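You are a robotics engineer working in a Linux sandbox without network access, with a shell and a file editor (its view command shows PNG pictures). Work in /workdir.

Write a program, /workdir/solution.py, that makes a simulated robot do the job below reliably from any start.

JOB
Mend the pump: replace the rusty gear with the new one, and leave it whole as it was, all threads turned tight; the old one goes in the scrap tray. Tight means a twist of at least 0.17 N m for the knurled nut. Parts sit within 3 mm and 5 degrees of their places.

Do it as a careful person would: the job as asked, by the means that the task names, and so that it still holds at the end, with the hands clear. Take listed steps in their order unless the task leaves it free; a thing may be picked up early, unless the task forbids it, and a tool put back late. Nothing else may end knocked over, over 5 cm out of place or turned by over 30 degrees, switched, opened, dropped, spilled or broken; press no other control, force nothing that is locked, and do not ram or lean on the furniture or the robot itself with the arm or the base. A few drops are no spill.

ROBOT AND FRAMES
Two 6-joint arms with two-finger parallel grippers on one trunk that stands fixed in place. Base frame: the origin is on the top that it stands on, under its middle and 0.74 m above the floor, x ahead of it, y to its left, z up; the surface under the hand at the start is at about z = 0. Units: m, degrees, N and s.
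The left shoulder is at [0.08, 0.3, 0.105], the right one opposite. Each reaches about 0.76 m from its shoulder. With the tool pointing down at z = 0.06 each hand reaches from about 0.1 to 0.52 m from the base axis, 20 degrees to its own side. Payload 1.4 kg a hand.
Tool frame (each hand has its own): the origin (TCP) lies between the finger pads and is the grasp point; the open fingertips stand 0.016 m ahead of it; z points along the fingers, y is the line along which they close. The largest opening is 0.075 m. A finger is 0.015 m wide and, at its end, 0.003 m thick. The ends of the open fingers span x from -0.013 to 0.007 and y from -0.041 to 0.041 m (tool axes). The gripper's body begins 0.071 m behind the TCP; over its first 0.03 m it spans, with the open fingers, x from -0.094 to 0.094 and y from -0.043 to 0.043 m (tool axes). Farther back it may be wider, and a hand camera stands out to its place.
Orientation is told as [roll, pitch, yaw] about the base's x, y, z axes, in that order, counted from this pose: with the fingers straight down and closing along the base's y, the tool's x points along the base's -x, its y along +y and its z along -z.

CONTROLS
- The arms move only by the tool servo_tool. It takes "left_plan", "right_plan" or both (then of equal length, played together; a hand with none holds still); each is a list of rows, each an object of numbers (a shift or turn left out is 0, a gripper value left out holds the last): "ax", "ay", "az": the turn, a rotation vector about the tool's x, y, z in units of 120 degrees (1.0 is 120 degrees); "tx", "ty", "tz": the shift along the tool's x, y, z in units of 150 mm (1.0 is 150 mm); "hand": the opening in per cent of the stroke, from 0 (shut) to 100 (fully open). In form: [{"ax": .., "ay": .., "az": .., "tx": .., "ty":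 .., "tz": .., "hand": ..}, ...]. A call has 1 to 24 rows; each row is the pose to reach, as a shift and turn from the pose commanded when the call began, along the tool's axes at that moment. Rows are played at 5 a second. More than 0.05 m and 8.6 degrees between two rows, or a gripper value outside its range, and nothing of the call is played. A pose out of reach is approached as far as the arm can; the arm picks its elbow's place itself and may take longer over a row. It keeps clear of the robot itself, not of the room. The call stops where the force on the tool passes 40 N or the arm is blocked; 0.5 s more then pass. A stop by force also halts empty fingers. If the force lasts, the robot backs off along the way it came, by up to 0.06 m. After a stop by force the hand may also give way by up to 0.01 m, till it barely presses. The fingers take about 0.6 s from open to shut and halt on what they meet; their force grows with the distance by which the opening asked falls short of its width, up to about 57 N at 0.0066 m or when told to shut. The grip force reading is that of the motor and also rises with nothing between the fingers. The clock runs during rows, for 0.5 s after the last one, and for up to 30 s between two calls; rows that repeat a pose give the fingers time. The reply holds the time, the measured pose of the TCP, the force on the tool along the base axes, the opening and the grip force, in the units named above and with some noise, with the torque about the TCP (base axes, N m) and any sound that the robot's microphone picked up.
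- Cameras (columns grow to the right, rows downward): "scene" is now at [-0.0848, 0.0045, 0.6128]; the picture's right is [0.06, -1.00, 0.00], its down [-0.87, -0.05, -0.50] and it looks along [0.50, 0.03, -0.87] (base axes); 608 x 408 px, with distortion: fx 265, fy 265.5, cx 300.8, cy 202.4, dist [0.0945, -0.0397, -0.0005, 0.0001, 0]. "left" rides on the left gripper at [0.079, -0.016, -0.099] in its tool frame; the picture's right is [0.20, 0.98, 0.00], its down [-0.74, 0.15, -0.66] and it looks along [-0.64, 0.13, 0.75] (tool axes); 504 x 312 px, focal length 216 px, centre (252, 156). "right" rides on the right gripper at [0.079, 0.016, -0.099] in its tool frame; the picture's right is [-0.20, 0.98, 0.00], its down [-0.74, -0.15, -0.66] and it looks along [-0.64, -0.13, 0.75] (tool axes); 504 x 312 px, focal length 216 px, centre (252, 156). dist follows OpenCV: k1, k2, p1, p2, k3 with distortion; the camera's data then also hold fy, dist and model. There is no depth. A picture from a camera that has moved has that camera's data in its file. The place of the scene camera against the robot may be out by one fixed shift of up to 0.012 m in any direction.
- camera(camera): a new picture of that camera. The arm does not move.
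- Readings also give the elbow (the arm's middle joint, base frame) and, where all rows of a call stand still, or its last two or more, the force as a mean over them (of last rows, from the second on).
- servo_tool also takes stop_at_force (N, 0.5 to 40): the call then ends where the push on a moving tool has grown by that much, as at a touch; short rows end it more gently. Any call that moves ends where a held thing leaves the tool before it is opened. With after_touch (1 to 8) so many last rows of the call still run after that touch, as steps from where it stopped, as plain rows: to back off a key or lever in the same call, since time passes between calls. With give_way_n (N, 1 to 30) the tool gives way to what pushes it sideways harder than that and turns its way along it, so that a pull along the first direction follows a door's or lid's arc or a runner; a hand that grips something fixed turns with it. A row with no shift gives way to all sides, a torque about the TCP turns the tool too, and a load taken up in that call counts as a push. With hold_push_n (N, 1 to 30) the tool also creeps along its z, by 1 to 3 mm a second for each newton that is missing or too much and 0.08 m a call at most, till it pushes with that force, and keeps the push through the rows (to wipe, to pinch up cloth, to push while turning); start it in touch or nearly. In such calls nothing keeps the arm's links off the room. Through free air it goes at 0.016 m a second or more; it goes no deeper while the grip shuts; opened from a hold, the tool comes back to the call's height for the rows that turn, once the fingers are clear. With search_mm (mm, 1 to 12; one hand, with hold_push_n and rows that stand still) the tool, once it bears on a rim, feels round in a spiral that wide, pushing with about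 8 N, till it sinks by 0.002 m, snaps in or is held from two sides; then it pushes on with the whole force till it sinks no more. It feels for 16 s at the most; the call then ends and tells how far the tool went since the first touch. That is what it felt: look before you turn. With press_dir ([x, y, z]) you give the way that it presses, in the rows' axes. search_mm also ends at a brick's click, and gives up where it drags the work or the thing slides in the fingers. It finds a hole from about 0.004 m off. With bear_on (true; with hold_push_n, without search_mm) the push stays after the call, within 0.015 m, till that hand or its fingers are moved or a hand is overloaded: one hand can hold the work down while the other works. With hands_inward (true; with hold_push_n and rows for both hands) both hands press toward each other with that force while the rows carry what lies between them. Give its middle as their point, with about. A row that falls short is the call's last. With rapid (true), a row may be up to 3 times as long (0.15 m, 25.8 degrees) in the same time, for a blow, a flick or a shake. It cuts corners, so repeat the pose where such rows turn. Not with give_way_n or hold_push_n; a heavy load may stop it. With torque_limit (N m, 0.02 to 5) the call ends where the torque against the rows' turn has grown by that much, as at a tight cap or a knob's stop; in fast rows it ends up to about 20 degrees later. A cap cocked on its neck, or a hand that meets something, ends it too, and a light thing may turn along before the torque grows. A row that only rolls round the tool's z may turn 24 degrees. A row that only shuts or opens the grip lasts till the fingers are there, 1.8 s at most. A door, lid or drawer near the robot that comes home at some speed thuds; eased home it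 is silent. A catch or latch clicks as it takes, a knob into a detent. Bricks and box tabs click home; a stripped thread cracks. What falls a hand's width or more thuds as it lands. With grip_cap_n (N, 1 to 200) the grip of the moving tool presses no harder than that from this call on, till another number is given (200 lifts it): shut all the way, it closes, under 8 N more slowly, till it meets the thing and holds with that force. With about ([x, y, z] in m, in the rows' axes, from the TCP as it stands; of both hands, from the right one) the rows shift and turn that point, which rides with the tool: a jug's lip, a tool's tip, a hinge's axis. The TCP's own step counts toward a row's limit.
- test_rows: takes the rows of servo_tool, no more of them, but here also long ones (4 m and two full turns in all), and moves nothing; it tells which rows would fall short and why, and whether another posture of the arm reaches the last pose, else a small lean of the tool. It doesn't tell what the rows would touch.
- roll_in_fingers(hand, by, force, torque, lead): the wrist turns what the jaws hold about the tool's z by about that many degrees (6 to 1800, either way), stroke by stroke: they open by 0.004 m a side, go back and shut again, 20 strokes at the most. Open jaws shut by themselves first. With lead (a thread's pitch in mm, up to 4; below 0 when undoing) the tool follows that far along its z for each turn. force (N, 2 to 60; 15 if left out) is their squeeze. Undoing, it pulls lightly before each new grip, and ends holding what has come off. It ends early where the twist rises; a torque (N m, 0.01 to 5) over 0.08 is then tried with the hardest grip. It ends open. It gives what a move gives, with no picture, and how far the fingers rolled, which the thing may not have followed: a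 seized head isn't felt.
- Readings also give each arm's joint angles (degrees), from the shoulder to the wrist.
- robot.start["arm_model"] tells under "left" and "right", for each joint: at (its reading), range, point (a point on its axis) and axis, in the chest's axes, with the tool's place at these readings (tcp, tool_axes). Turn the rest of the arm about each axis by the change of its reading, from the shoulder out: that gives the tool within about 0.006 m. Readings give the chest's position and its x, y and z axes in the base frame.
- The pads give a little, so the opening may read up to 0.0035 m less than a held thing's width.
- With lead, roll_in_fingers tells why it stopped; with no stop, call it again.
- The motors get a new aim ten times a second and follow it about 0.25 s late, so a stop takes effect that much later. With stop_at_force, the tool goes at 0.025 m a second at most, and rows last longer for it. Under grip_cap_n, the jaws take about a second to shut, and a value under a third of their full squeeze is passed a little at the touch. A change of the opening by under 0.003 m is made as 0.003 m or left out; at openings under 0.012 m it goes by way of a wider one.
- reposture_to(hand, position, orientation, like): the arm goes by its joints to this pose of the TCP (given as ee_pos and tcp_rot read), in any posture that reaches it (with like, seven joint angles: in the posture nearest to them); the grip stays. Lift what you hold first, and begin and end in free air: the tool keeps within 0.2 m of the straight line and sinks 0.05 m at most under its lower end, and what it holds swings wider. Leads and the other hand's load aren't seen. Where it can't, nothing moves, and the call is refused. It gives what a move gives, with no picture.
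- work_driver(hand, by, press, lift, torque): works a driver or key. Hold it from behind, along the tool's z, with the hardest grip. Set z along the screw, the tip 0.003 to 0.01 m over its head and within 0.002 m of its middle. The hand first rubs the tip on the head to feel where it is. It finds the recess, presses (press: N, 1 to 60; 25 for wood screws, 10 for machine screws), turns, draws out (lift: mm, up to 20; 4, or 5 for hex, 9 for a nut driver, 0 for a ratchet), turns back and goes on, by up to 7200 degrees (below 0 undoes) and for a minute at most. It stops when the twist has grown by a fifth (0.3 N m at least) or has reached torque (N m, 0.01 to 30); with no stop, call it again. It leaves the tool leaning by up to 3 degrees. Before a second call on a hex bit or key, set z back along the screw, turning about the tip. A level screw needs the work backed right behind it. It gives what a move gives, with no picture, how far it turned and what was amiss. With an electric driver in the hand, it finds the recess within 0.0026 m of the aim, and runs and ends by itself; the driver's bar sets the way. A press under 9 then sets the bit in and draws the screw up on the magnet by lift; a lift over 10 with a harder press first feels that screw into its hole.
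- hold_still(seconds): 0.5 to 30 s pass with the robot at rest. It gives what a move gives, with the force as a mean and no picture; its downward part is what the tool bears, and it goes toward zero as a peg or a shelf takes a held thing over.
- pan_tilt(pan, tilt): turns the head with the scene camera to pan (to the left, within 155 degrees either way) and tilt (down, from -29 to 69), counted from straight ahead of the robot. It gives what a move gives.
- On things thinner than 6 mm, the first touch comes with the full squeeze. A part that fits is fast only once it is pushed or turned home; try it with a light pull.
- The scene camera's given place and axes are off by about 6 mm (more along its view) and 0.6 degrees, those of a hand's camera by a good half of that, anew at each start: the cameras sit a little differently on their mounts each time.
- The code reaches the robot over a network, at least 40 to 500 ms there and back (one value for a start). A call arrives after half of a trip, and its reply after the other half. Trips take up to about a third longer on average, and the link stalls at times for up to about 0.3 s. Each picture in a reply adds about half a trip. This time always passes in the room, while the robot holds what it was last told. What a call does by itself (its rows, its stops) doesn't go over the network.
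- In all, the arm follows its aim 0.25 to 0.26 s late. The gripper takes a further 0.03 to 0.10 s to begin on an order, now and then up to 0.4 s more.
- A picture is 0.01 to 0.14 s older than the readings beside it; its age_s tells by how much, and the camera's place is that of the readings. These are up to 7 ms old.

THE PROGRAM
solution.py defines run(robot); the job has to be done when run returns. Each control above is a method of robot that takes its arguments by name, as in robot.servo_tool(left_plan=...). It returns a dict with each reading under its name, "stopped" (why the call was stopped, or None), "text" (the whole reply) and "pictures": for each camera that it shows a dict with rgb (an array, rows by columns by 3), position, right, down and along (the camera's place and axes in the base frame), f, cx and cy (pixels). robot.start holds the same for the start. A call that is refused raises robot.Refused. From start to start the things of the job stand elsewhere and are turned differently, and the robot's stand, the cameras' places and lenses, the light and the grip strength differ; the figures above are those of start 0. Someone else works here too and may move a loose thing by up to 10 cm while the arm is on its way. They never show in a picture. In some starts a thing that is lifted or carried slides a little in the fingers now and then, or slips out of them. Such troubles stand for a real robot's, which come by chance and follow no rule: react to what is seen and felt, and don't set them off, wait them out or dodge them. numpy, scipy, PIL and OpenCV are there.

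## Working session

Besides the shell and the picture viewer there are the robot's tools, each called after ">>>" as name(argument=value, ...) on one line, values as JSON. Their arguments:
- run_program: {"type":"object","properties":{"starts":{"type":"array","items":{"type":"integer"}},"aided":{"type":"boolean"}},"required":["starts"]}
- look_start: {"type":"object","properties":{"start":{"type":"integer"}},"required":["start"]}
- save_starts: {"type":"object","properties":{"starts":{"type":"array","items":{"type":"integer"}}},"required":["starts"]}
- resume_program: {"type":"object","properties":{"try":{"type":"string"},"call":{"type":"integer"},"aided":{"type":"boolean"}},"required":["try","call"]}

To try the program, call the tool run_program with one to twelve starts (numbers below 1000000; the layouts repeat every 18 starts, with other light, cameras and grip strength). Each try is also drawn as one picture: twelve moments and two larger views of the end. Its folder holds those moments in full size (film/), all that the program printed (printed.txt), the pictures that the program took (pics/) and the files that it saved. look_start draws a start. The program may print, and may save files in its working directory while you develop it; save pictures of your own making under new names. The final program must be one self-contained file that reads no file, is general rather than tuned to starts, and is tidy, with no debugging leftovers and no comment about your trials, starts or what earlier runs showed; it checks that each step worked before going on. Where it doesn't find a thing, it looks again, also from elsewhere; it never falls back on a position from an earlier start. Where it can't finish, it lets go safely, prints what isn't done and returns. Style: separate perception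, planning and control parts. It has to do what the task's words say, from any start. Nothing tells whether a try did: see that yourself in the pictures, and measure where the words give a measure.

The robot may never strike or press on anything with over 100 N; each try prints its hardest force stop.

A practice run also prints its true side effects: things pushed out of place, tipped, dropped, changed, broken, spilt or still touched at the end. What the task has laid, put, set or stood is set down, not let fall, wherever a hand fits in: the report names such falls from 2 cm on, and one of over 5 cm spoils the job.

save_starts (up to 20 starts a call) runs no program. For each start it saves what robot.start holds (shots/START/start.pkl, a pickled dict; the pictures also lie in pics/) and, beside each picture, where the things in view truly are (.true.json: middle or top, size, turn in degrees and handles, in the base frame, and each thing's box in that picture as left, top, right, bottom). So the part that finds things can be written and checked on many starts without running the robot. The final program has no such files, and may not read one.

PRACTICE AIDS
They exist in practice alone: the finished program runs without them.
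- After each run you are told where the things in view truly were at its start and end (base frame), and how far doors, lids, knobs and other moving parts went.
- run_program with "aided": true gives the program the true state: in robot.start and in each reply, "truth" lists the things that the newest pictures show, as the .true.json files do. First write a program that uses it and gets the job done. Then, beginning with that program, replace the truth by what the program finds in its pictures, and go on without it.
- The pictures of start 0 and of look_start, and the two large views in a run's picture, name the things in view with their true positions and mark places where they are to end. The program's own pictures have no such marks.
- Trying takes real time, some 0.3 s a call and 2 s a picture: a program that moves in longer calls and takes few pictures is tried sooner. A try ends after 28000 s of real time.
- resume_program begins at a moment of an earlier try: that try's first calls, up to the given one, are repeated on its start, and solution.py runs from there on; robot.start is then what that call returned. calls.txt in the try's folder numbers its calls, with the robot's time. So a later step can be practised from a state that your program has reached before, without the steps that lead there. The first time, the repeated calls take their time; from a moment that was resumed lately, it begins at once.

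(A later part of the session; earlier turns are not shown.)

```bash
cd /workdir && cat src/d_view.py src/d_z_find.py
```

```text
# ======================================================================================
# Perception: fitting shapes to a picture
# ======================================================================================

EDGE_PIXELS = 10.0      # so many pixels of an edge count as one independent measurement
FARTHEST = 60           # pixels by which a shape can be slid over the picture


class View:
    """One picture. Poses here are in the camera's frame (x right, y down, z ahead); `place` is the camera's own."""

    def __init__(self, picture, wood=None):
        self.rgb = np.asarray(picture['rgb'])[..., :3].astype(np.float32)
        self.height, self.width = self.rgb.shape[:2]
        self.focal = np.array([picture['f'], picture.get('fy', picture['f'])])
        self.centre = np.array([picture['cx'], picture['cy']]) - 0.5
        self.dist = np.array(picture['dist'], float) if picture.get('dist') is not None else None
        axes = np.array([picture['right'], picture['down'], picture['along']], float).T
        self.place = pose(picture['position'], Rotation.from_matrix(axes).as_matrix())
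        self.blockers = []
        self.maps = {}
        soft = np.log(cv2.GaussianBlur(self.rgb, (0, 0), 0.7) + 14)
        light = soft.mean(2)
        tint = cv2.GaussianBlur(np.dstack([soft[..., 0] - soft[..., 2], soft[..., 1] - light]), (0, 0), 0.5)
        self.tones = np.dstack([light, 1.3 * tint])
        soft = np.log(cv2.GaussianBlur(self.rgb, (0, 0), 1.0) + 6)
        self.colours = np.dstack([soft[..., 0] - soft[..., 1], soft[..., 1] - soft[..., 2], soft.mean(2)])
        self.wood = self.find_wood() if wood is None else wood
        self.colours -= self.wood

    def find_wood(self):
        """The bench's colour (red, yellow, light) in this camera."""
        colours = self.colours.reshape(-1, 3)
        brown = ((colours[:, :2] > (0.08, 0.12)) & (colours[:, :2] < (0.4, 0.55))).all(1)
        return np.median(colours[brown], 0) if brown.any() else np.float32([0.18, 0.29, 4.4])

    def project(self, points):
        flat = points[..., :2] / np.maximum(points[..., 2:], 1e-3)
        if self.dist is not None:
            r2 = np.minimum((flat ** 2).sum(-1, keepdims=True), 2.5)
            flat = flat * (1 + r2 * (self.dist[0] + r2 * (self.dist[1] + r2 * self.dist[4])))
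        return flat * self.focal + self.centre

    def rays(self, pixels):
        wanted = (np.asarray(pixels, float) - self.centre) / self.focal
        flat = wanted
        for _ in range(0 if self.dist is None else 8):
            r2 = np.minimum((flat ** 2).sum(-1, keepdims=True), 2.5)
            flat = wanted / (1 + r2 * (self.dist[0] + r2 * (self.dist[1] + r2 * self.dist[4])))
        return np.concatenate([flat, np.ones_like(flat[..., :1])], -1)

    def inside(self, pixels, border=3):
        return ((pixels >= border) & (pixels <= np.array([self.width, self.height]) - 1 - border)).all(-1)

    def sample(self, image, pixels):
        pixels = np.asarray(pixels, np.float32)
        grid = pixels.reshape(len(pixels), -1, 2)
        values = cv2.remap(image, grid, None, cv2.INTER_LINEAR, borderMode=cv2.BORDER_REPLICATE)
        return values.reshape(pixels.shape[:-1] + image.shape[2:])

    def hidden(self, points, bodies, grow):
        result = np.zeros(len(points), bool)
        for shape, T in bodies:
            back = inv(T)
            result |= shape.hides(back[:3, 3], apply(back, points), grow)
        return result

    def visible(self, shape, T, others=(), blockers=True):
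        """Indices of the shape's edge points that show in the picture."""
        eye = inv(T)[:3, 3]
        front = np.einsum('ikj,ij->ik', shape.faces, eye - shape.points) > 0
        index = np.flatnonzero((front[:, 0] != front[:, 1]) | (shape.crease & front[:, 0]))
        points = apply(T, shape.points[index])
        keep = (points[:, 2] > 0.02) & self.inside(self.project(points))
        index, points = index[keep], points[keep]
        hidden = self.hidden(points, [(shape, T), *others], -0.25 * MM)
        if blockers:
            hidden |= self.hidden(points, self.blockers, 1.0 * MM)
        return index[~hidden]

    def outline(self, shape, T, index):
        """Points, pixels, edge normals in the picture and weights (edge length in pixels)."""
        points = apply(T, shape.points[index])
        pixels = self.project(points)
        run = self.project(points + shape.steps[index] @ T[:3, :3].T) - pixels
        length = np.maximum(np.hypot(*run.T), 1e-6)
        normals = np.c_[run[:, 1], -run[:, 0]] / length[:, None]
        return points, pixels, normals, np.minimum(length, 3) * shape.weights[index]

    def edge_peaks(self, pixels, normals, reach):
        """Along each normal: offsets (px) and strengths (0 to 1) of the changes of tone."""
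        offsets = np.arange(-reach - 2, reach + 3, dtype=float)
        line = pixels[:, None] + offsets[None, :, None] * normals[:, None]
        along = np.c_[-normals[:, 1], normals[:, 0]][:, None] * 0.8
        before, after = self.sample(self.tones, line - along), self.sample(self.tones, line + along)
        tones = (before + after) / 2
        across = np.linalg.norm(tones[:, 2:] - tones[:, :-2], axis=2) / 2
        lengthwise = np.linalg.norm(after - before, axis=2)[:, 2:-2] / 1.6
        low, mid, high = across[:, :-2], across[:, 1:-1], across[:, 2:]
        peak = (mid >= low) & (mid > high)
        shift = np.where(peak, 0.5 * (low - high) / np.minimum(low - 2 * mid + high, -1e-9), 0)
        square = mid ** 2 / (mid ** 2 + lengthwise ** 2 + 1e-9)
        return offsets[2:-2] + shift, peak * mid ** 2 / (mid ** 2 + 0.04 ** 2) * square ** 3

    def match(self, pixels, normals, spread):
        """The likeliest edge near each point: its offset along the normal, and the trust in it."""
        offsets, strength = self.edge_peaks(pixels, normals, int(np.ceil(2.2 * spread)))
        belief = strength * np.exp(-0.5 * (offsets / spread) ** 2)
        best = belief.argmax(1)
        rows = np.arange(len(best))
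        return offsets[rows, best], belief[rows, best]

    def slopes(self, points, pixels, normals, frame):
        """How far each point moves along its normal for a shift and turn of the body in `frame`."""
        flat = points[:, :2] / points[:, 2:]
        scaled = normals * self.focal
        pull = np.c_[scaled, -(scaled * flat).sum(1)] / points[:, 2:]
        return np.c_[pull @ frame[:3, :3], np.cross(points - frame[:3, 3], pull) @ frame[:3, :3]]

    @cached_property
    def gradients(self):
        """The products xx, yy and xy of the tones' slopes."""
        dx = cv2.Sobel(self.tones, -1, 1, 0, scale=0.125)
        dy = cv2.Sobel(self.tones, -1, 0, 1, scale=0.125)
        return (dx * dx).sum(2), (dy * dy).sum(2), (dx * dy).sum(2)

    @cached_property
    def grain(self):
        """Like the gradients, but all clear edges count alike."""
        xx, yy, xy = self.gradients
        return cv2.GaussianBlur(np.dstack([xx, yy, xy]) / (xx + yy + 0.06 ** 2)[..., None], (0, 0), 1.2)

    def edge_maps(self, blur):
        """Edge strength for each of eight directions, spread out by so many pixels, with a blank border."""
        if blur not in self.maps:
            xx, yy, xy = self.gradients
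            energy = xx + yy + 1e-9
            maps = []
            for angle in np.arange(8) * np.pi / 8:
                c, s = np.cos(angle), np.sin(angle)
                share = (c * c * xx + 2 * c * s * xy + s * s * yy) / energy
                strength = (share ** 6 * energy / (energy + 0.05 ** 2)).astype(np.float32)
                maps.append(cv2.GaussianBlur(strength, (0, 0), blur))
            maps = np.array(maps)
            self.maps[blur] = np.pad(maps - 0.6 * maps.mean(0), ((0, 0), (FARTHEST, FARTHEST), (FARTHEST, FARTHEST)))
        return self.maps[blur]

    def sweep(self, shape, T, reach, others=(), blur=1.2, count=3, blockers=True):
        """Slides the shape over the picture by up to `reach` pixels; returns the best (score, pixel shift)."""
        index = self.visible(shape, T, others, blockers)
        if len(index) < 8:
            return []
        _, pixels, normals, weights = self.outline(shape, T, index[::1 + len(index) // 400])
        kind = np.round(np.arctan2(normals[:, 1], normals[:, 0]) / (np.pi / 8)).astype(int) % 8
        reach = min(reach, FARTHEST)
        maps, size = self.edge_maps(blur)[:, FARTHEST - reach:, FARTHEST - reach:], 2 * reach + 1
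        total = np.zeros((size, size), np.float32)
        weights = weights * np.sqrt(len(index) / len(weights) / weights.sum())
        for (u, v), k, weight in zip(np.round(pixels).astype(int).tolist(), kind.tolist(), weights.tolist()):
            total += weight * maps[k, v:v + size, u:u + size]
        rows, columns = np.nonzero(total >= cv2.dilate(total, np.ones((7, 7), np.uint8)))
        order = np.argsort(-total[rows, columns])[:count]
        return [(float(total[rows[k], columns[k]]), np.array([columns[k], rows[k]]) - reach) for k in order]

    def score(self, shape, T, index):
        """The share of the shape's visible outline that has an edge under it."""
        if len(index) < 8:
            return 0.0
        _, pixels, normals, weights = self.outline(shape, T, index)
        return float(self.match(pixels, normals, 0.8)[1] @ weights / weights.sum())

    def silhouette(self, bodies):
        """1 for the pixels that show these bodies."""
        mask = np.zeros((self.height, self.width), np.uint8)
        for shape, T in bodies:
            for loft in shape.lofts:
                corners = apply(T, loft.rings.reshape(-1, 3))
                if loft.hides and corners[:, 2].min() > 5 * MM:
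                    cv2.fillConvexPoly(mask, cv2.convexHull(np.round(self.project(corners)).astype(np.int32)), 1)
        return mask

    def tint_of(self, shape, T):
        """The (red, yellow) that shows inside the shape's outline; None if it is hidden."""
        mask = cv2.erode(self.silhouette([(shape, T)]) & (1 - self.silhouette(self.blockers)), np.ones((3, 3)))
        return np.median(self.colours[mask > 0], 0)[:2] if mask.sum() > 20 else None

    def pull(self, shape, T, index, frame, spread):
        """Normal equations for the shift and turn in `frame` that brings the shape's points onto edges."""
        if len(index) < 8:
            return np.zeros((6, 6)), np.zeros(6)
        points, pixels, normals, weights = self.outline(shape, T, index)
        offsets, trust = self.match(pixels, normals, spread)
        slopes = self.slopes(points, pixels, normals, frame)
        weighted = slopes.T * (trust * weights / (EDGE_PIXELS * spread ** 2))
        return weighted @ slopes, weighted @ offsets

    def fit(self, shape, expected, frame, doubt, others=(), start=None, spreads=(2.5, 1.5, 1.0, 0.7), blockers=True):
        """Moves the shape onto the picture's edges. `doubt` is how far it may be from `expected`
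        (shifts along, and turns about, the axes of `frame`). Returns its pose and score."""
        T = expected if start is None else start
        change = inv(frame) @ T @ inv(expected) @ frame
        twist = np.r_[change[:3, 3], turn_vector(change[:3, :3])]
        index = []
        for stage, spread in enumerate(spreads):
            if stage % 2 == 0:
                index = self.visible(shape, T, others, blockers)
            for _ in range(3):
                stiffness, force = self.pull(shape, T, index, pose(apply(frame, twist[:3]), frame[:3, :3]), spread)
                twist = twist + np.linalg.solve(stiffness + np.diag(doubt ** -2.0), force - twist / doubt ** 2)
                T = frame @ twist_pose(twist) @ inv(frame) @ expected
        return T, self.score(shape, T, index)

    def search(self, shape, guesses, reach, fitter, others=(), blur=1.5, tries=3, blockers=True):
        """Sweeps each guessed pose over the picture and refines the best hits with fitter(T, pixel shift)."""
        hits = [(score, k, shift) for k, T in enumerate(guesses)
                for score, shift in self.sweep(shape, T, reach, others, blur, 2, blockers)]
        hits.sort(key=lambda hit: -hit[0])
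        fits = [fitter(guesses[k], shift) for _, k, shift in hits[:tries]]
        return max(fits, key=lambda fit: fit[1], default=(guesses[0], 0.0))

    def swung(self, T, shift, anchor=(0, 0, 0)):
        """The pose swung round the camera so that its anchor point moves by `shift` pixels."""
        point = apply(T, anchor)
        return pose(rotation=turn(np.cross(unit(point), unit(self.rays(self.project(point) + shift))))) @ T

    def slid(self, T, shift, normal, anchor=(0, 0, 0)):
        """The pose slid in a plane so that its anchor point moves by `shift` pixels."""
        point = apply(T, anchor)
        ray = self.rays(self.project(point) + shift)
        return moved(T, ray * (point @ normal) / (ray @ normal) - point)


# ======================================================================================
# Perception: finding things on the bench. Poses here are in the base frame.
# ======================================================================================

CELL = 3 * MM
GRID = np.dstack(np.meshgrid(np.arange(0.08, 0.62, CELL), np.arange(-0.45, 0.56, CELL), indexing='ij'))


def in_camera(view, bodies):
    back = inv(view.place)
    return [(shape, back @ T) for shape, T in bodies]


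def from_above(view, height, bodies=()):
    """The pixels of a level grid at this height, and which of them show neither a known body nor the robot."""
    points = apply(inv(view.place), np.dstack([GRID, np.full(GRID.shape[:2], height)]))
    pixels = view.project(points)
    shown = (points[..., 2] > 0.05) & view.inside(pixels)
    on_bench = points[shown] * view.place[2, 3] / (view.place[2, 3] - height)
    shown[shown] = ~view.hidden(on_bench, view.blockers + in_camera(view, bodies), 3 * MM)
    return pixels, shown


def likeness(colours, tint):
    """From 0 to 1: how well these colours (red, yellow, light) show the tint."""
    along = colours[..., :2] @ tint / norm(tint) ** 2
    aside = np.linalg.norm(colours[..., :2] - along[..., None] * tint, axis=-1)
    return np.clip(1.6 * along - 0.5, 0, 1) * np.exp(-(aside / (0.06 + 0.3 * norm(tint))) ** 2)


def hints(view, thing, bodies=(), count=4):
    """Places (x, y) where a patch of the thing's size stands out, the likeliest first: by its tint, or, as steel
    mirrors the colours round it, by edges that run all ways."""
    pixels, shown = from_above(view, 0.6 * thing.height, bodies)
    size = np.sqrt(thing.half.prod()) / CELL

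    def mean(values, spread, floor):
        share = cv2.GaussianBlur(shown.astype(float), (0, 0), spread)
        return cv2.GaussianBlur(values * shown, (0, 0), spread) / np.maximum(share, floor)

    if thing.is_steel:
        xx, yy, xy = (mean(values, 0.8 * size, 0.7) for values in view.sample(view.grain, pixels).transpose(2, 0, 1))
        response = 2 * ((xx + yy) / 2 - np.hypot((xx - yy) / 2, xy))
    else:
        tinted = likeness(view.sample(view.colours, pixels), thing.tint)
        response = mean(tinted, 0.5 * size, 0.7) - 1.3 * mean(tinted, 1.5 * size, 0.3)
    peaks = (response >= cv2.dilate(response, np.ones((9, 9)))) & (response > 0.08)
    return GRID[peaks][np.argsort(-response[peaks])[:count]]


def locate(view, thing, guesses, bodies=(), reach=15 * MM, loose=2 * MM, tries=3):
    """Fits a thing that stands near one of the guessed poses, its height out by `loose`. Returns pose and score."""
    back, others = inv(view.place), in_camera(view, bodies)
    doubt = np.r_[6 * MM, 6 * MM, loose, 0.4 * DEG, 0.4 * DEG, 7 * DEG]

    def fitter(T, shift):
        T = view.slid(T, shift, back[:3, 2], thing.middle)
        return view.fit(thing.shape, T, pose(T[:3, 3], back[:3, :3]), doubt, others)

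    pixels = int(reach * view.focal[0] / norm(guesses[0][:3, 3] - view.place[:3, 3])) + 2
    T, score = view.search(thing.shape, [back @ T for T in guesses], pixels, fitter, others, tries=tries)
    return view.place @ T, score


def every_yaw(thing, T):
    count = max(1, round(thing.period / min(10 * DEG, 4 * MM / thing.radius + 5 * DEG)))
    return [moved(T, by=UP * thing.period * k / count) for k in range(count)]


def discover(view, thing, bodies=(), heights=(0.0,), count=4):
    """Every (pose, score) at which the thing might stand in this picture, the best first."""
    found = []
    for x, y in hints(view, thing, bodies, count):
        guesses = [T for z in heights for T in every_yaw(thing, pose([x, y, z]))]
        found.append(locate(view, thing, guesses, bodies, 10 * MM + 0.3 * thing.radius))
    return sorted(found, key=lambda fit: -fit[1])


def find_upright(view, thing, bench):
    """Pose and score of a loose thing that stands upright: near its known place, or else anywhere in the picture."""
    bodies, found = bench.bodies(thing), [(None, 0.0)]
    if thing.place is not None:
        shares = (-0.33, 0, 0.33) if 0 < thing.period < 90 * DEG else (0,)
        found = [locate(view, thing, [thing.place @ spin(share * thing.period) for share in shares], bodies, 18 * MM)]
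    if found[0][1] < thing.good_fit + 0.05:
        heights = (0.0, bench.rest.height) if thing in (bench.plate, bench.cover) else (0.0,)
        others = [other.place[:2, 3] for other in bench.loose_parts(thing)]
        fits = discover(view, thing, [body for body in bodies if body[0] is not bench.rest.shape], heights)
        found += [fit for fit in fits if all(norm(fit[0][:2, 3] - other) > 15 * MM for other in others)]
    return max(found, key=lambda fit: fit[1])


def find_leaflet(views):
    """The pose of the leaflet's foot: a long line with wood before it and white paper behind. None without one."""
    pale, wood = np.zeros((2, *GRID.shape[:2]), np.float32)
    for view in views:
        pixels, shown = from_above(view, 0.0)
        colours = view.sample(view.colours, pixels)
        pale[shown & (colours[..., 2] > 0.25) & (colours[..., 1] < -0.08)] = 1
        wood[shown & (np.abs(colours[..., :2]) < 0.1).all(2)] = 1
    best, place = 0.3, None
    for yaw in np.arange(-40, 41, 2) * DEG:
        strip = np.zeros((2, 151, 151), np.float32)
        for layer, (first, last) in zip(strip, ((0.5, 4.5), (-4.5, -0.5))):
            corners = box((last - first) / 2, 70, ((last + first) / 2, 0)) @ spin(yaw)[:2, :2].T + 75
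            cv2.fillConvexPoly(layer, np.round(corners[:, ::-1]).astype(np.int32), 1.0)
        behind, before = (cv2.filter2D(image, -1, layer / layer.sum(), borderType=cv2.BORDER_CONSTANT)
                          for image, layer in zip((pale - 0.5 * wood, wood), strip))
        response = behind * np.minimum(before + 0.3, 1)
        if response.max() > best:
            best = response.max()
            place = pose([*GRID.reshape(-1, 2)[response.argmax()], 0]) @ spin(yaw) @ pose([-CELL, 0, 0])
    return place


def find_mount(view, tool, opening):
    """The camera's true pose on the tool, from where the fingers show."""
    gripper, told = gripper_shape(opening), inv(view.place) @ tool
    doubt = np.r_[[4 * MM] * 3, [0.3 * DEG] * 3]

    def fitter(T, shift):
        return view.fit(gripper, told, np.eye(4), doubt, start=view.slid(T, shift, UP), spreads=(3, 2, 1.5, 1, 0.7))

    T, score = view.search(gripper, [moved(told, (0, 0, z * MM)) for z in (-5, 0, 5)], 18, fitter)
    log('mount', score, mmdeg(gap(told, T)))  #dev
    return inv(T if score > 0.35 else told)


def fit_afresh(view, shape, expected, others=()):
    """Pose (in the camera) and score of a large body, while the camera's own pose is still rough."""
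    told = inv(view.place) @ expected
    doubt = np.r_[[12 * MM] * 3, [4 * DEG] * 3]

    def fitter(T, shift):
        start = view.swung(T, shift, (0, 0, 0.04))
        return view.fit(shape, told, np.eye(4), doubt, others, start, spreads=(4, 3, 2, 1.5, 1, 0.7))

    guesses = [spin(roll * DEG) @ moved(told, told[:3, 3] * far) for roll in (-6, -2, 2, 6) for far in (-0.05, 0.05)]
    return view.search(shape, guesses, 55, fitter, others, blur=2.0, tries=4)


def fit_in_hand(view, part, hold):
    """Pose in the tool frame and score of a part that is thought to be held so; it may have slid."""
    expected = view.tool @ hold
    T, score = view.fit(part.shape, expected, view.tool, np.r_[1.5 * MM, 0.4 * MM, 0.8 * MM, 0.6 * DEG, 1.5 * DEG, 4 * DEG])
    doubt = np.r_[3 * MM, 0.5 * MM, 4 * MM, 0.8 * DEG, 6 * DEG, 8 * DEG]

    def fitter(guess, shift):
        start = view.slid(guess, shift, view.tool[:3, 0], part.middle)
        return view.fit(part.shape, expected, view.tool, doubt, start=start)

    guesses = [view.tool @ pose(rotation=turn([0, pitch * DEG, 0])) @ hold @ spin(share * part.period)
               for pitch in (-12, -6, 0, 6, 12) for share in ((-0.33, 0, 0.33) if part.is_round and part.period else (0,))]
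    slid, better = view.search(part.shape, guesses, 10, fitter)
    log('   in hand', part.name, score, mmdeg(gap(hold, inv(view.tool) @ T)), better, mmdeg(gap(hold, inv(view.tool) @ slid)))  #dev
    return (inv(view.tool) @ slid, better) if better > score + 0.12 else (inv(view.tool) @ T, score)


def rise_on_pump(view, part, bench):
    """How far above its seat a part sits on its pins, how it is tilted there, and the fit's score."""
    others, seat = in_camera(view, [(bench.pump_shape(part), bench.pump.place)]), inv(view.place) @ bench.pump.place @ part.seat
    seats = every_yaw(part, np.eye(4)) if part.is_round else [np.eye(4)]
    rises = np.arange(-1 * MM, part.mouth - part.seat[2, 3], 0.8 * MM)
    poses = [seat @ pose(UP * rise) @ turned for rise in rises for turned in seats]
    T = max(poses, key=lambda T: view.score(part.shape, T, view.visible(part.shape, T, others)))
    doubt = np.r_[0.25 * MM, 0.25 * MM, 2 * MM, 1 * DEG, 1 * DEG, 3 * DEG]
    T, score = view.fit(part.shape, T, T, doubt, others, spreads=(1.5, 1.0, 0.7))
    return (inv(seat) @ T)[2, 3], tilt_of(inv(seat) @ T), score


def drive_gear_yaw(view, bench):
    """How the drive gear is turned in the open pump, and the fit's score."""
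    gear, pump = bench.drive_gear, inv(view.place) @ bench.pump.place
    others, doubt = [(bench.pump_shape(), pump)], np.r_[[0.3 * MM] * 3, 0.3 * DEG, 0.3 * DEG, 6 * DEG]
    guesses = [pump @ T for T in every_yaw(gear, pose([0, SHAFT_Y * MM, bench.new_gear.seat[2, 3]]))]
    T, score = max((view.fit(gear.shape, T, T, doubt, others) for T in guesses), key=lambda fit: fit[1])
    return yaw_of(inv(pump) @ T), score
```

```bash
cd /workdir && cat src/d_z_lying.py src/e_arm.py
```

```text
# ======================================================================================
# Perception: finding a part that has fallen and may lie any way up, on anything
# ======================================================================================

def attitudes(part):
    """Poses about the part's middle that coarsely cover all the ways it may lie."""
    if part.is_round:
        phases = np.arange(3 if part.period else 1) * part.period / 3
        turns = [turn(UP * azimuth) @ turn([tilt, 0, 0]) @ turn(UP * phase)
                 for tilt in np.arange(0, 91 if part.two_faced else 181, 18) * DEG
                 for azimuth in np.linspace(0, 360 * DEG, int(18 * np.sin(tilt)) + 1, endpoint=False) for phase in phases]
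    else:
        rolls = (0, 30, -30, 60, -60, 90) + (() if part.two_faced else (-90, 125, -125, 160, -160))
        leans = np.array([(0, roll, 0) for roll in rolls] + [(pitch, 0, 0) for pitch in (22, -22, 45, -45)]) * DEG
        turns = [turn(UP * yaw) @ turn(lean) for lean in leans for yaw in np.arange(0, part.period - 1e-6, 10 * DEG)]
    return [pose(rotation=rotation) @ pose(-part.middle) for rotation in turns]


def unexplained(view, bodies):
    """1 for the pixels that lie neither on the hand nor on an edge of a known body (these are in the camera)."""
    known = cv2.dilate(view.silhouette(view.blockers), np.ones((7, 7), np.uint8))
    for shape, T in bodies:
        index = view.visible(shape, T, [body for body in bodies if body[0] is not shape])
        ends = [view.project(apply(T, shape.points[index] + side * shape.steps[index])) for side in (-0.5, 0.5)]
        cv2.polylines(known, np.round(np.stack(ends, 1)).astype(np.int32), False, 1, 4)
    return 1 - known


def merit(view, part, T, others=(), chance=0.15):
    """The length of the part's outline (T is in the camera) that has edges under it beyond what chance gives."""
    index = view.visible(part.shape, T, others)
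    if len(index) < 8:
        return 0.0
    _, pixels, normals, weights = view.outline(part.shape, T, index)
    lengths = weights / part.shape.weights[index] * norm(T[:3, 3]) / view.focal[0]
    return (view.match(pixels, normals, 0.8)[1] - chance) @ lengths


def likely_poses(view, part, point, count):
    """The best (merit, pose) of the part with its middle near this point, by one picture."""
    guesses = [inv(view.place) @ pose(point) @ attitude for attitude in attitudes(part)]
    pixels = int((9 * MM + 0.35 * part.radius) * view.focal[0] / norm(point - view.place[:3, 3])) + 2
    hits = [(score, k, shift) for k, T in enumerate(guesses) for score, shift in view.sweep(part.shape, T, pixels, (), 1.5, 1)]
    fits = []
    for _, k, shift in sorted(hits, key=lambda hit: -hit[0])[:3 * count]:
        T = view.swung(guesses[k], shift, part.middle)
        T, _ = view.fit(part.shape, T, T @ pose(part.middle), np.r_[[8 * MM] * 3, [12 * DEG] * 3],
                        spreads=(2.5, 2, 1.5, 1, 0.7, 0.7))
        fits.append((merit(view, part, T), view.place @ T))
    return sorted(fits, key=lambda fit: -fit[0])[:count]


def gaps(points, bodies):
    """How far each point is from the bench and these bodies."""
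    return np.min([points[:, 2]] + [shape.distances(apply(inv(place), points)) for shape, place in bodies], 0)


def unrest(part, T, supports, walls):
    """A length that grows as a part in this pose would hang in the air, be sunk in something or topple."""
    points = apply(T, part.shape.skin)
    below = gaps(points, supports)
    around = np.minimum(below, gaps(points, walls))
    feet = cv2.convexHull((points[around < max(around.min(), 0) + 3 * MM, :2] / MM).astype(np.float32))
    overhang = -cv2.pointPolygonTest(feet, (points.mean(0)[:2] / MM).tolist(), True) * MM
    return 3 * max(0.0, max(below.min(), -around.min()) - 4.5 * MM) + np.clip(overhang, 0, 10 * MM)


def fit_together(views, part, T):
    """Fits the part to several pictures at once."""
    shape, backs = part.shape, [inv(view.place) for view in views]
    damping = np.diag(np.r_[[4 * MM] * 3, [8 * DEG] * 3] ** -2.0)
    for spread in (3.5, 2.5, 1.8, 1.3):
        shown = [view.visible(shape, back @ T) for view, back in zip(views, backs)]
        for _ in range(3):
            frame = pose(apply(T, part.middle))
            stiffness, force = map(sum, zip(*(view.pull(shape, back @ T, index, back @ frame, spread)
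                                              for view, back, index in zip(views, backs, shown))))
            T = frame @ twist_pose(np.linalg.solve(stiffness + damping, force)) @ inv(frame) @ T
    return T


def follow_up(view, part, bodies):
    """Pose and score of a part that lies, any way up, very near its known place."""
    expected, others = inv(view.place) @ part.place, in_camera(view, bodies)

    def fitter(T, shift):
        T = view.swung(T, shift, part.middle)
        return view.fit(part.shape, T, pose(apply(T, part.middle)), np.r_[[2.5 * MM] * 3, [2 * DEG] * 3], others)

    T, score = view.search(part.shape, [expected], 9, fitter, others, tries=2)
    return view.place @ T, score


class Hunt:
    """The latest pictures taken in search of one part, and what they tell together."""

    def __init__(self, part, bench):
        self.part, self.bench, self.supports, self.walls = part, bench, bench.supports(part), bench.walls()
        if bench.tray.place is not None:
            self.supports.append((TRAY_FLOOR, bench.tray.place))
        self.views = []
        self.ruled_out = [apply(other.place, other.middle) for other in bench.loose_parts(part)]
        if part.is_round:
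            mounted = [apply(other.seat, other.middle) for other in (*bench.nuts, bench.sprocket) if other.mounted]
            self.ruled_out += list(apply(bench.pump.place, [(0, SHAFT_Y * MM, 40 * MM), *mounted]))
        self.ruled_out += [first for first, second in itertools.combinations(part.misses, 2) if norm(first - second) < 8 * MM]

    def add(self, view):
        """Takes in a picture, and maps what no known body accounts for in it: edges that run all ways, or, as a flat
        part has few of them, its tint."""
        part, pump = self.part, self.bench.pump
        view.others = in_camera(view, self.bench.bodies(part))
        if part.is_round:
            xx, yy, xy = cv2.GaussianBlur(view.grain * unexplained(view, view.others)[..., None], (0, 0), 7).transpose(2, 0, 1)
            view.oddness = xx + yy - np.hypot(xx - yy, 2 * xy)
        else:
            alike = view.others[:1] if norm(part.tint - pump.tint) < 0.1 else []
            tinted = likeness(view.colours, part.tint) * (1 - view.silhouette(view.blockers + alike))
            view.oddness = cv2.GaussianBlur(tinted, (0, 0), 14)
        self.views = self.views[-5:] + [view]

    @staticmethod
    def shows(view, point):
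        seen = apply(inv(view.place), [point + UP * 6 * MM])
        return (0.03 < seen[0, 2] and norm(seen) < 0.42 and view.inside(view.project(seen), 10)[0]
                and not view.hidden(seen, view.blockers + view.others, -3 * MM)[0])

    def showing(self, point):
        """The pictures that show this point, the nearest last."""
        return sorted((view for view in self.views if self.shows(view, point)), key=lambda view: -norm(view.place[:3, 3] - point))

    def has_room(self, point):
        """Whether the part's middle can be at this point."""
        return (-5 * MM < gaps(point[None], self.supports)[0] < self.part.radius + 7 * MM and gaps(point[None], self.walls)[0] > 0
                and all(norm(point - other) > 16 * MM for other in self.ruled_out))

    def odd_points(self, view):
        """Points behind the odd spots of a picture at which a small thing could lie."""
        eye = view.place[:3, 3]
        rows, columns = np.nonzero((view.oddness >= cv2.dilate(view.oddness, np.ones((15, 15)))) & (view.oddness > 0.12))
        points = [eye + ray * (z - eye[2]) / ray[2] for ray in view.rays(np.c_[columns, rows]) @ view.place[:3, :3].T
                  for z in np.array([12, 24, 38, 55, 70, 85]) * MM if ray[2] < -0.2]
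        return [point for point in points if self.has_room(point) and self.shows(view, point)]

    def oddness(self, point):
        values = [view.sample(view.oddness, view.project(apply(inv(view.place), [point])))[0] for view in self.showing(point)]
        return np.exp(np.mean(np.log(np.maximum(values + [0.1], 0.02))))

    def leads(self, count):
        """Points where the part's middle may be, the likeliest first. The cover's tint does not stand out on the pump."""
        points = sorted((point for view in self.views[-3:] for point in self.odd_points(view)), key=self.oddness, reverse=True)
        if self.part is self.bench.cover:
            points[1:1] = apply(self.bench.pump.place, np.array([(0, 0, 75), (45, 0, 35), (-45, 0, 35)]) * MM)
        chosen, apart = [], max(20 * MM, 0.5 * self.part.radius)
        for point in points:
            if all(norm(point - other) > apart for other in self.ruled_out + chosen):
                chosen.append(point)
        return chosen[:count]

    def joint_merit(self, views, T, chance=0.15):
        part, merits = self.part, []
        for view in views:
            seen = inv(view.place) @ T
            seen, _ = view.fit(part.shape, seen, seen @ pose(part.middle), np.r_[[0.7 * MM] * 3, [1 * DEG] * 3], view.others,
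                               spreads=(1.2, 0.8))
            merits.append(merit(view, part, seen, view.others, chance))
        return np.mean(merits) - unrest(part, T, self.supports, self.walls)

    def worth(self, views, T):
        """Over 1 where the pictures leave no doubt that the part is in this pose."""
        part = self.part
        tints = [tint for view in views if (tint := view.tint_of(part.shape, inv(view.place) @ T)) is not None]
        if not tints or not self.has_room(apply(T, part.middle)):
            return 0.0
        return self.joint_merit(views, T) / part.evidence * (1 if norm(np.median(tints, 0) - part.tint) < 0.21 else 0.4)

    def identify(self, point):
        """Worth and pose of the part near this point."""
        part, views = self.part, self.showing(point)[-3:]
        poses = [fit_together(views, part, T) for view in views for _, T in likely_poses(view, part, point, 14 // len(views))]
        poses = [T for T in poses if self.has_room(apply(T, part.middle))]
        if not poses:
            return 0.0, pose(point)
        poses.sort(key=lambda T: -self.joint_merit(views, T))
        if part.two_faced:
            T = poses[0] if poses[0][2, 2] > 0 else poses[0] @ part.turned_over
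        else:
            rivals = [fit_together(views, part, T @ spin(yaw) @ part.turned_over) for T in poses[:2] for yaw in (0, np.pi)]
            T = max(poses[:2] + rivals, key=lambda T: self.joint_merit(views, T, 0.35))
        return self.worth(views, T), T


# ======================================================================================
# Planning: the arm's kinematics, and how its true pose differs from its readings
# ======================================================================================

JOINTS = [0, 1, 3, 4, 5, 6]


class Chain:
    def __init__(self, start, side):
        model, chest = start['arm_model'][side], np.array(start['chest position'])
        self.zero = np.array(model['at'])[JOINTS] * DEG
        self.limits = np.array(model['range'])[JOINTS] * DEG
        self.points = np.array(model['point'])[JOINTS] + chest
        self.axes = unit(np.array(model['axis'])[JOINTS])
        self.tool = pose(model['tcp'] + chest, Rotation.from_matrix(np.array(model['tool_axes']).T).as_matrix())
        self.foot = self.points[0, :2]

    def solve(self, angles):
        """The tool's pose and the Jacobian at these joint angles."""
        T, points, axes = np.eye(4), np.empty((6, 3)), np.empty((6, 3))
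        for k in range(6):
            points[k], axes[k] = apply(T, self.points[k]), T[:3, :3] @ self.axes[k]
            rotation = turn(self.axes[k] * (angles[k] - self.zero[k]))
            T = T @ pose(self.points[k] - rotation @ self.points[k], rotation)
        T = T @ self.tool
        return T, np.vstack([np.cross(axes, T[:3, 3] - points).T, axes.T])

    def forward(self, angles):
        return self.solve(angles)[0]

    def inverse(self, T, near):
        """Joint angles for a pose, or None where it is out of reach."""
        angles = np.array(near, float)
        for _ in range(30):
            now, jacobian = self.solve(angles)
            error = gap(now, T)
            if np.abs(error).max() < 2e-6:
                return angles
            step = np.linalg.solve(jacobian.T @ jacobian + 1e-7 * np.eye(6), jacobian.T @ error)
            angles += step * min(1, 0.35 / np.abs(step).max())
        return None

    def bearing(self, point):
        x, y = np.asarray(point)[:2] - self.foot
        return np.arctan2(y, x)

    def usual(self, T):
        """Rough joint angles for a pose with the tool more or less down."""
        bearing = self.bearing(T[:3, 3])
        angles = self.zero.copy()
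        angles[0] += (bearing - self.bearing(self.tool[:3, 3])) * np.sign(self.axes[0, 2])
        angles[5] += wrap(heading(T) - heading(self.tool) - bearing) * np.sign(self.axes[5, 2])
        return angles

    def leaned(self, T, angle, about=None):
        """The pose with the fingers swung away from the shoulder."""
        about = T[:3, 3] if about is None else about
        bearing = self.bearing(about)
        swing = pose(about, turn(angle * np.array([np.sin(bearing), -np.cos(bearing), 0])))
        return swing @ pose(-about) @ T

    def room(self, angles):
        """How far the nearest joint is from the end of its range."""
        return -np.inf if angles is None else min((angles - self.limits[:, 0]).min(), (self.limits[:, 1] - angles).min())


class Calibration:
    """Joint offsets, the first joint's backlash and the camera's mount, from sightings of things that stand still."""
    NOISE = np.r_[[0.7 * MM] * 3, [0.2 * DEG] * 3]
    DOUBT = np.r_[[2.2 * DEG] * 6, 0.1 * DEG, [0.25 * MM] * 3, [0.35 * DEG] * 3]
    USUAL = np.r_[np.zeros(6), 0.17 * DEG, np.zeros(6)]

    def __init__(self, chain, mount):
        self.chain, self.rough_mount = chain, mount
        self.values = self.USUAL.copy()
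        self.sightings, self.marks = [], {}

    def offsets(self, slack, values=None):
        values = self.values if values is None else values
        return values[:6] + np.r_[slack * values[6], np.zeros(5)]

    def mount(self, values=None):
        values = self.values if values is None else values
        return twist_pose(values[7:13]) @ self.rough_mount

    def add(self, name, rough, doubt, angles, slack, seen):
        """Takes in that a thing, standing level on the bench near `rough`, was `seen` at this pose in the camera."""
        self.marks.setdefault(name, (rough, np.asarray(doubt)))
        self.sightings.append((name, angles, slack, seen))
        names = list(self.marks)
        doubt = np.concatenate([self.DOUBT] + [self.marks[n][1] for n in names])
        usual = np.r_[self.USUAL, np.zeros(3 * len(names))]

        def place(values, name):
            x, y, yaw = values[13 + 3 * names.index(name):][:3]
            return moved(self.marks[name][0], (x, y, 0), (0, 0, yaw))

        def misfit(values):
            rows = [gap(place(values, n), self.chain.forward(a + self.offsets(s, values)) @ self.mount(values) @ T)
                    / self.NOISE for n, a, s, T in self.sightings]
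            return np.concatenate(rows + [(values - usual) / doubt])

        values = np.r_[self.values, np.zeros(3 * len(names))]
        for _ in range(3):
            now = misfit(values)
            slopes = np.array([(misfit(values + step) - now) / 1e-6 for step in np.eye(len(values)) * 1e-6]).T
            values = values - np.linalg.lstsq(slopes, now, rcond=None)[0]
        self.values = values[:13]
        return place(values, name)


class Friction:
    """How far each joint trails its aim: a sag that drifts with posture and load, and a friction either way."""

    def __init__(self):
        self.state = np.array([[0, -0.2, 0, 0.05, 0, 0], [0.3, 0.75, 0.72, 0.6, 0.42, 0.38]]).T * DEG
        self.spread = np.tile(np.diag([0.2 * DEG, 0.15 * DEG]) ** 2, (6, 1, 1))

    def lag(self, way):
        return self.state[:, 0] + way * self.state[:, 1]

    def learn(self, way, lag):
        for k in np.flatnonzero(way):
            spread, row = self.spread[k] + np.diag([0.07 * DEG, 0.015 * DEG]) ** 2, np.array([1, way[k]])
            gain = spread @ row / (row @ spread @ row + (0.16 * DEG) ** 2)
            self.state[k] += gain * np.clip(lag[k] - row @ self.state[k], -0.5 * DEG, 0.5 * DEG)
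            self.spread[k] = spread - np.outer(gain, row @ spread)
```

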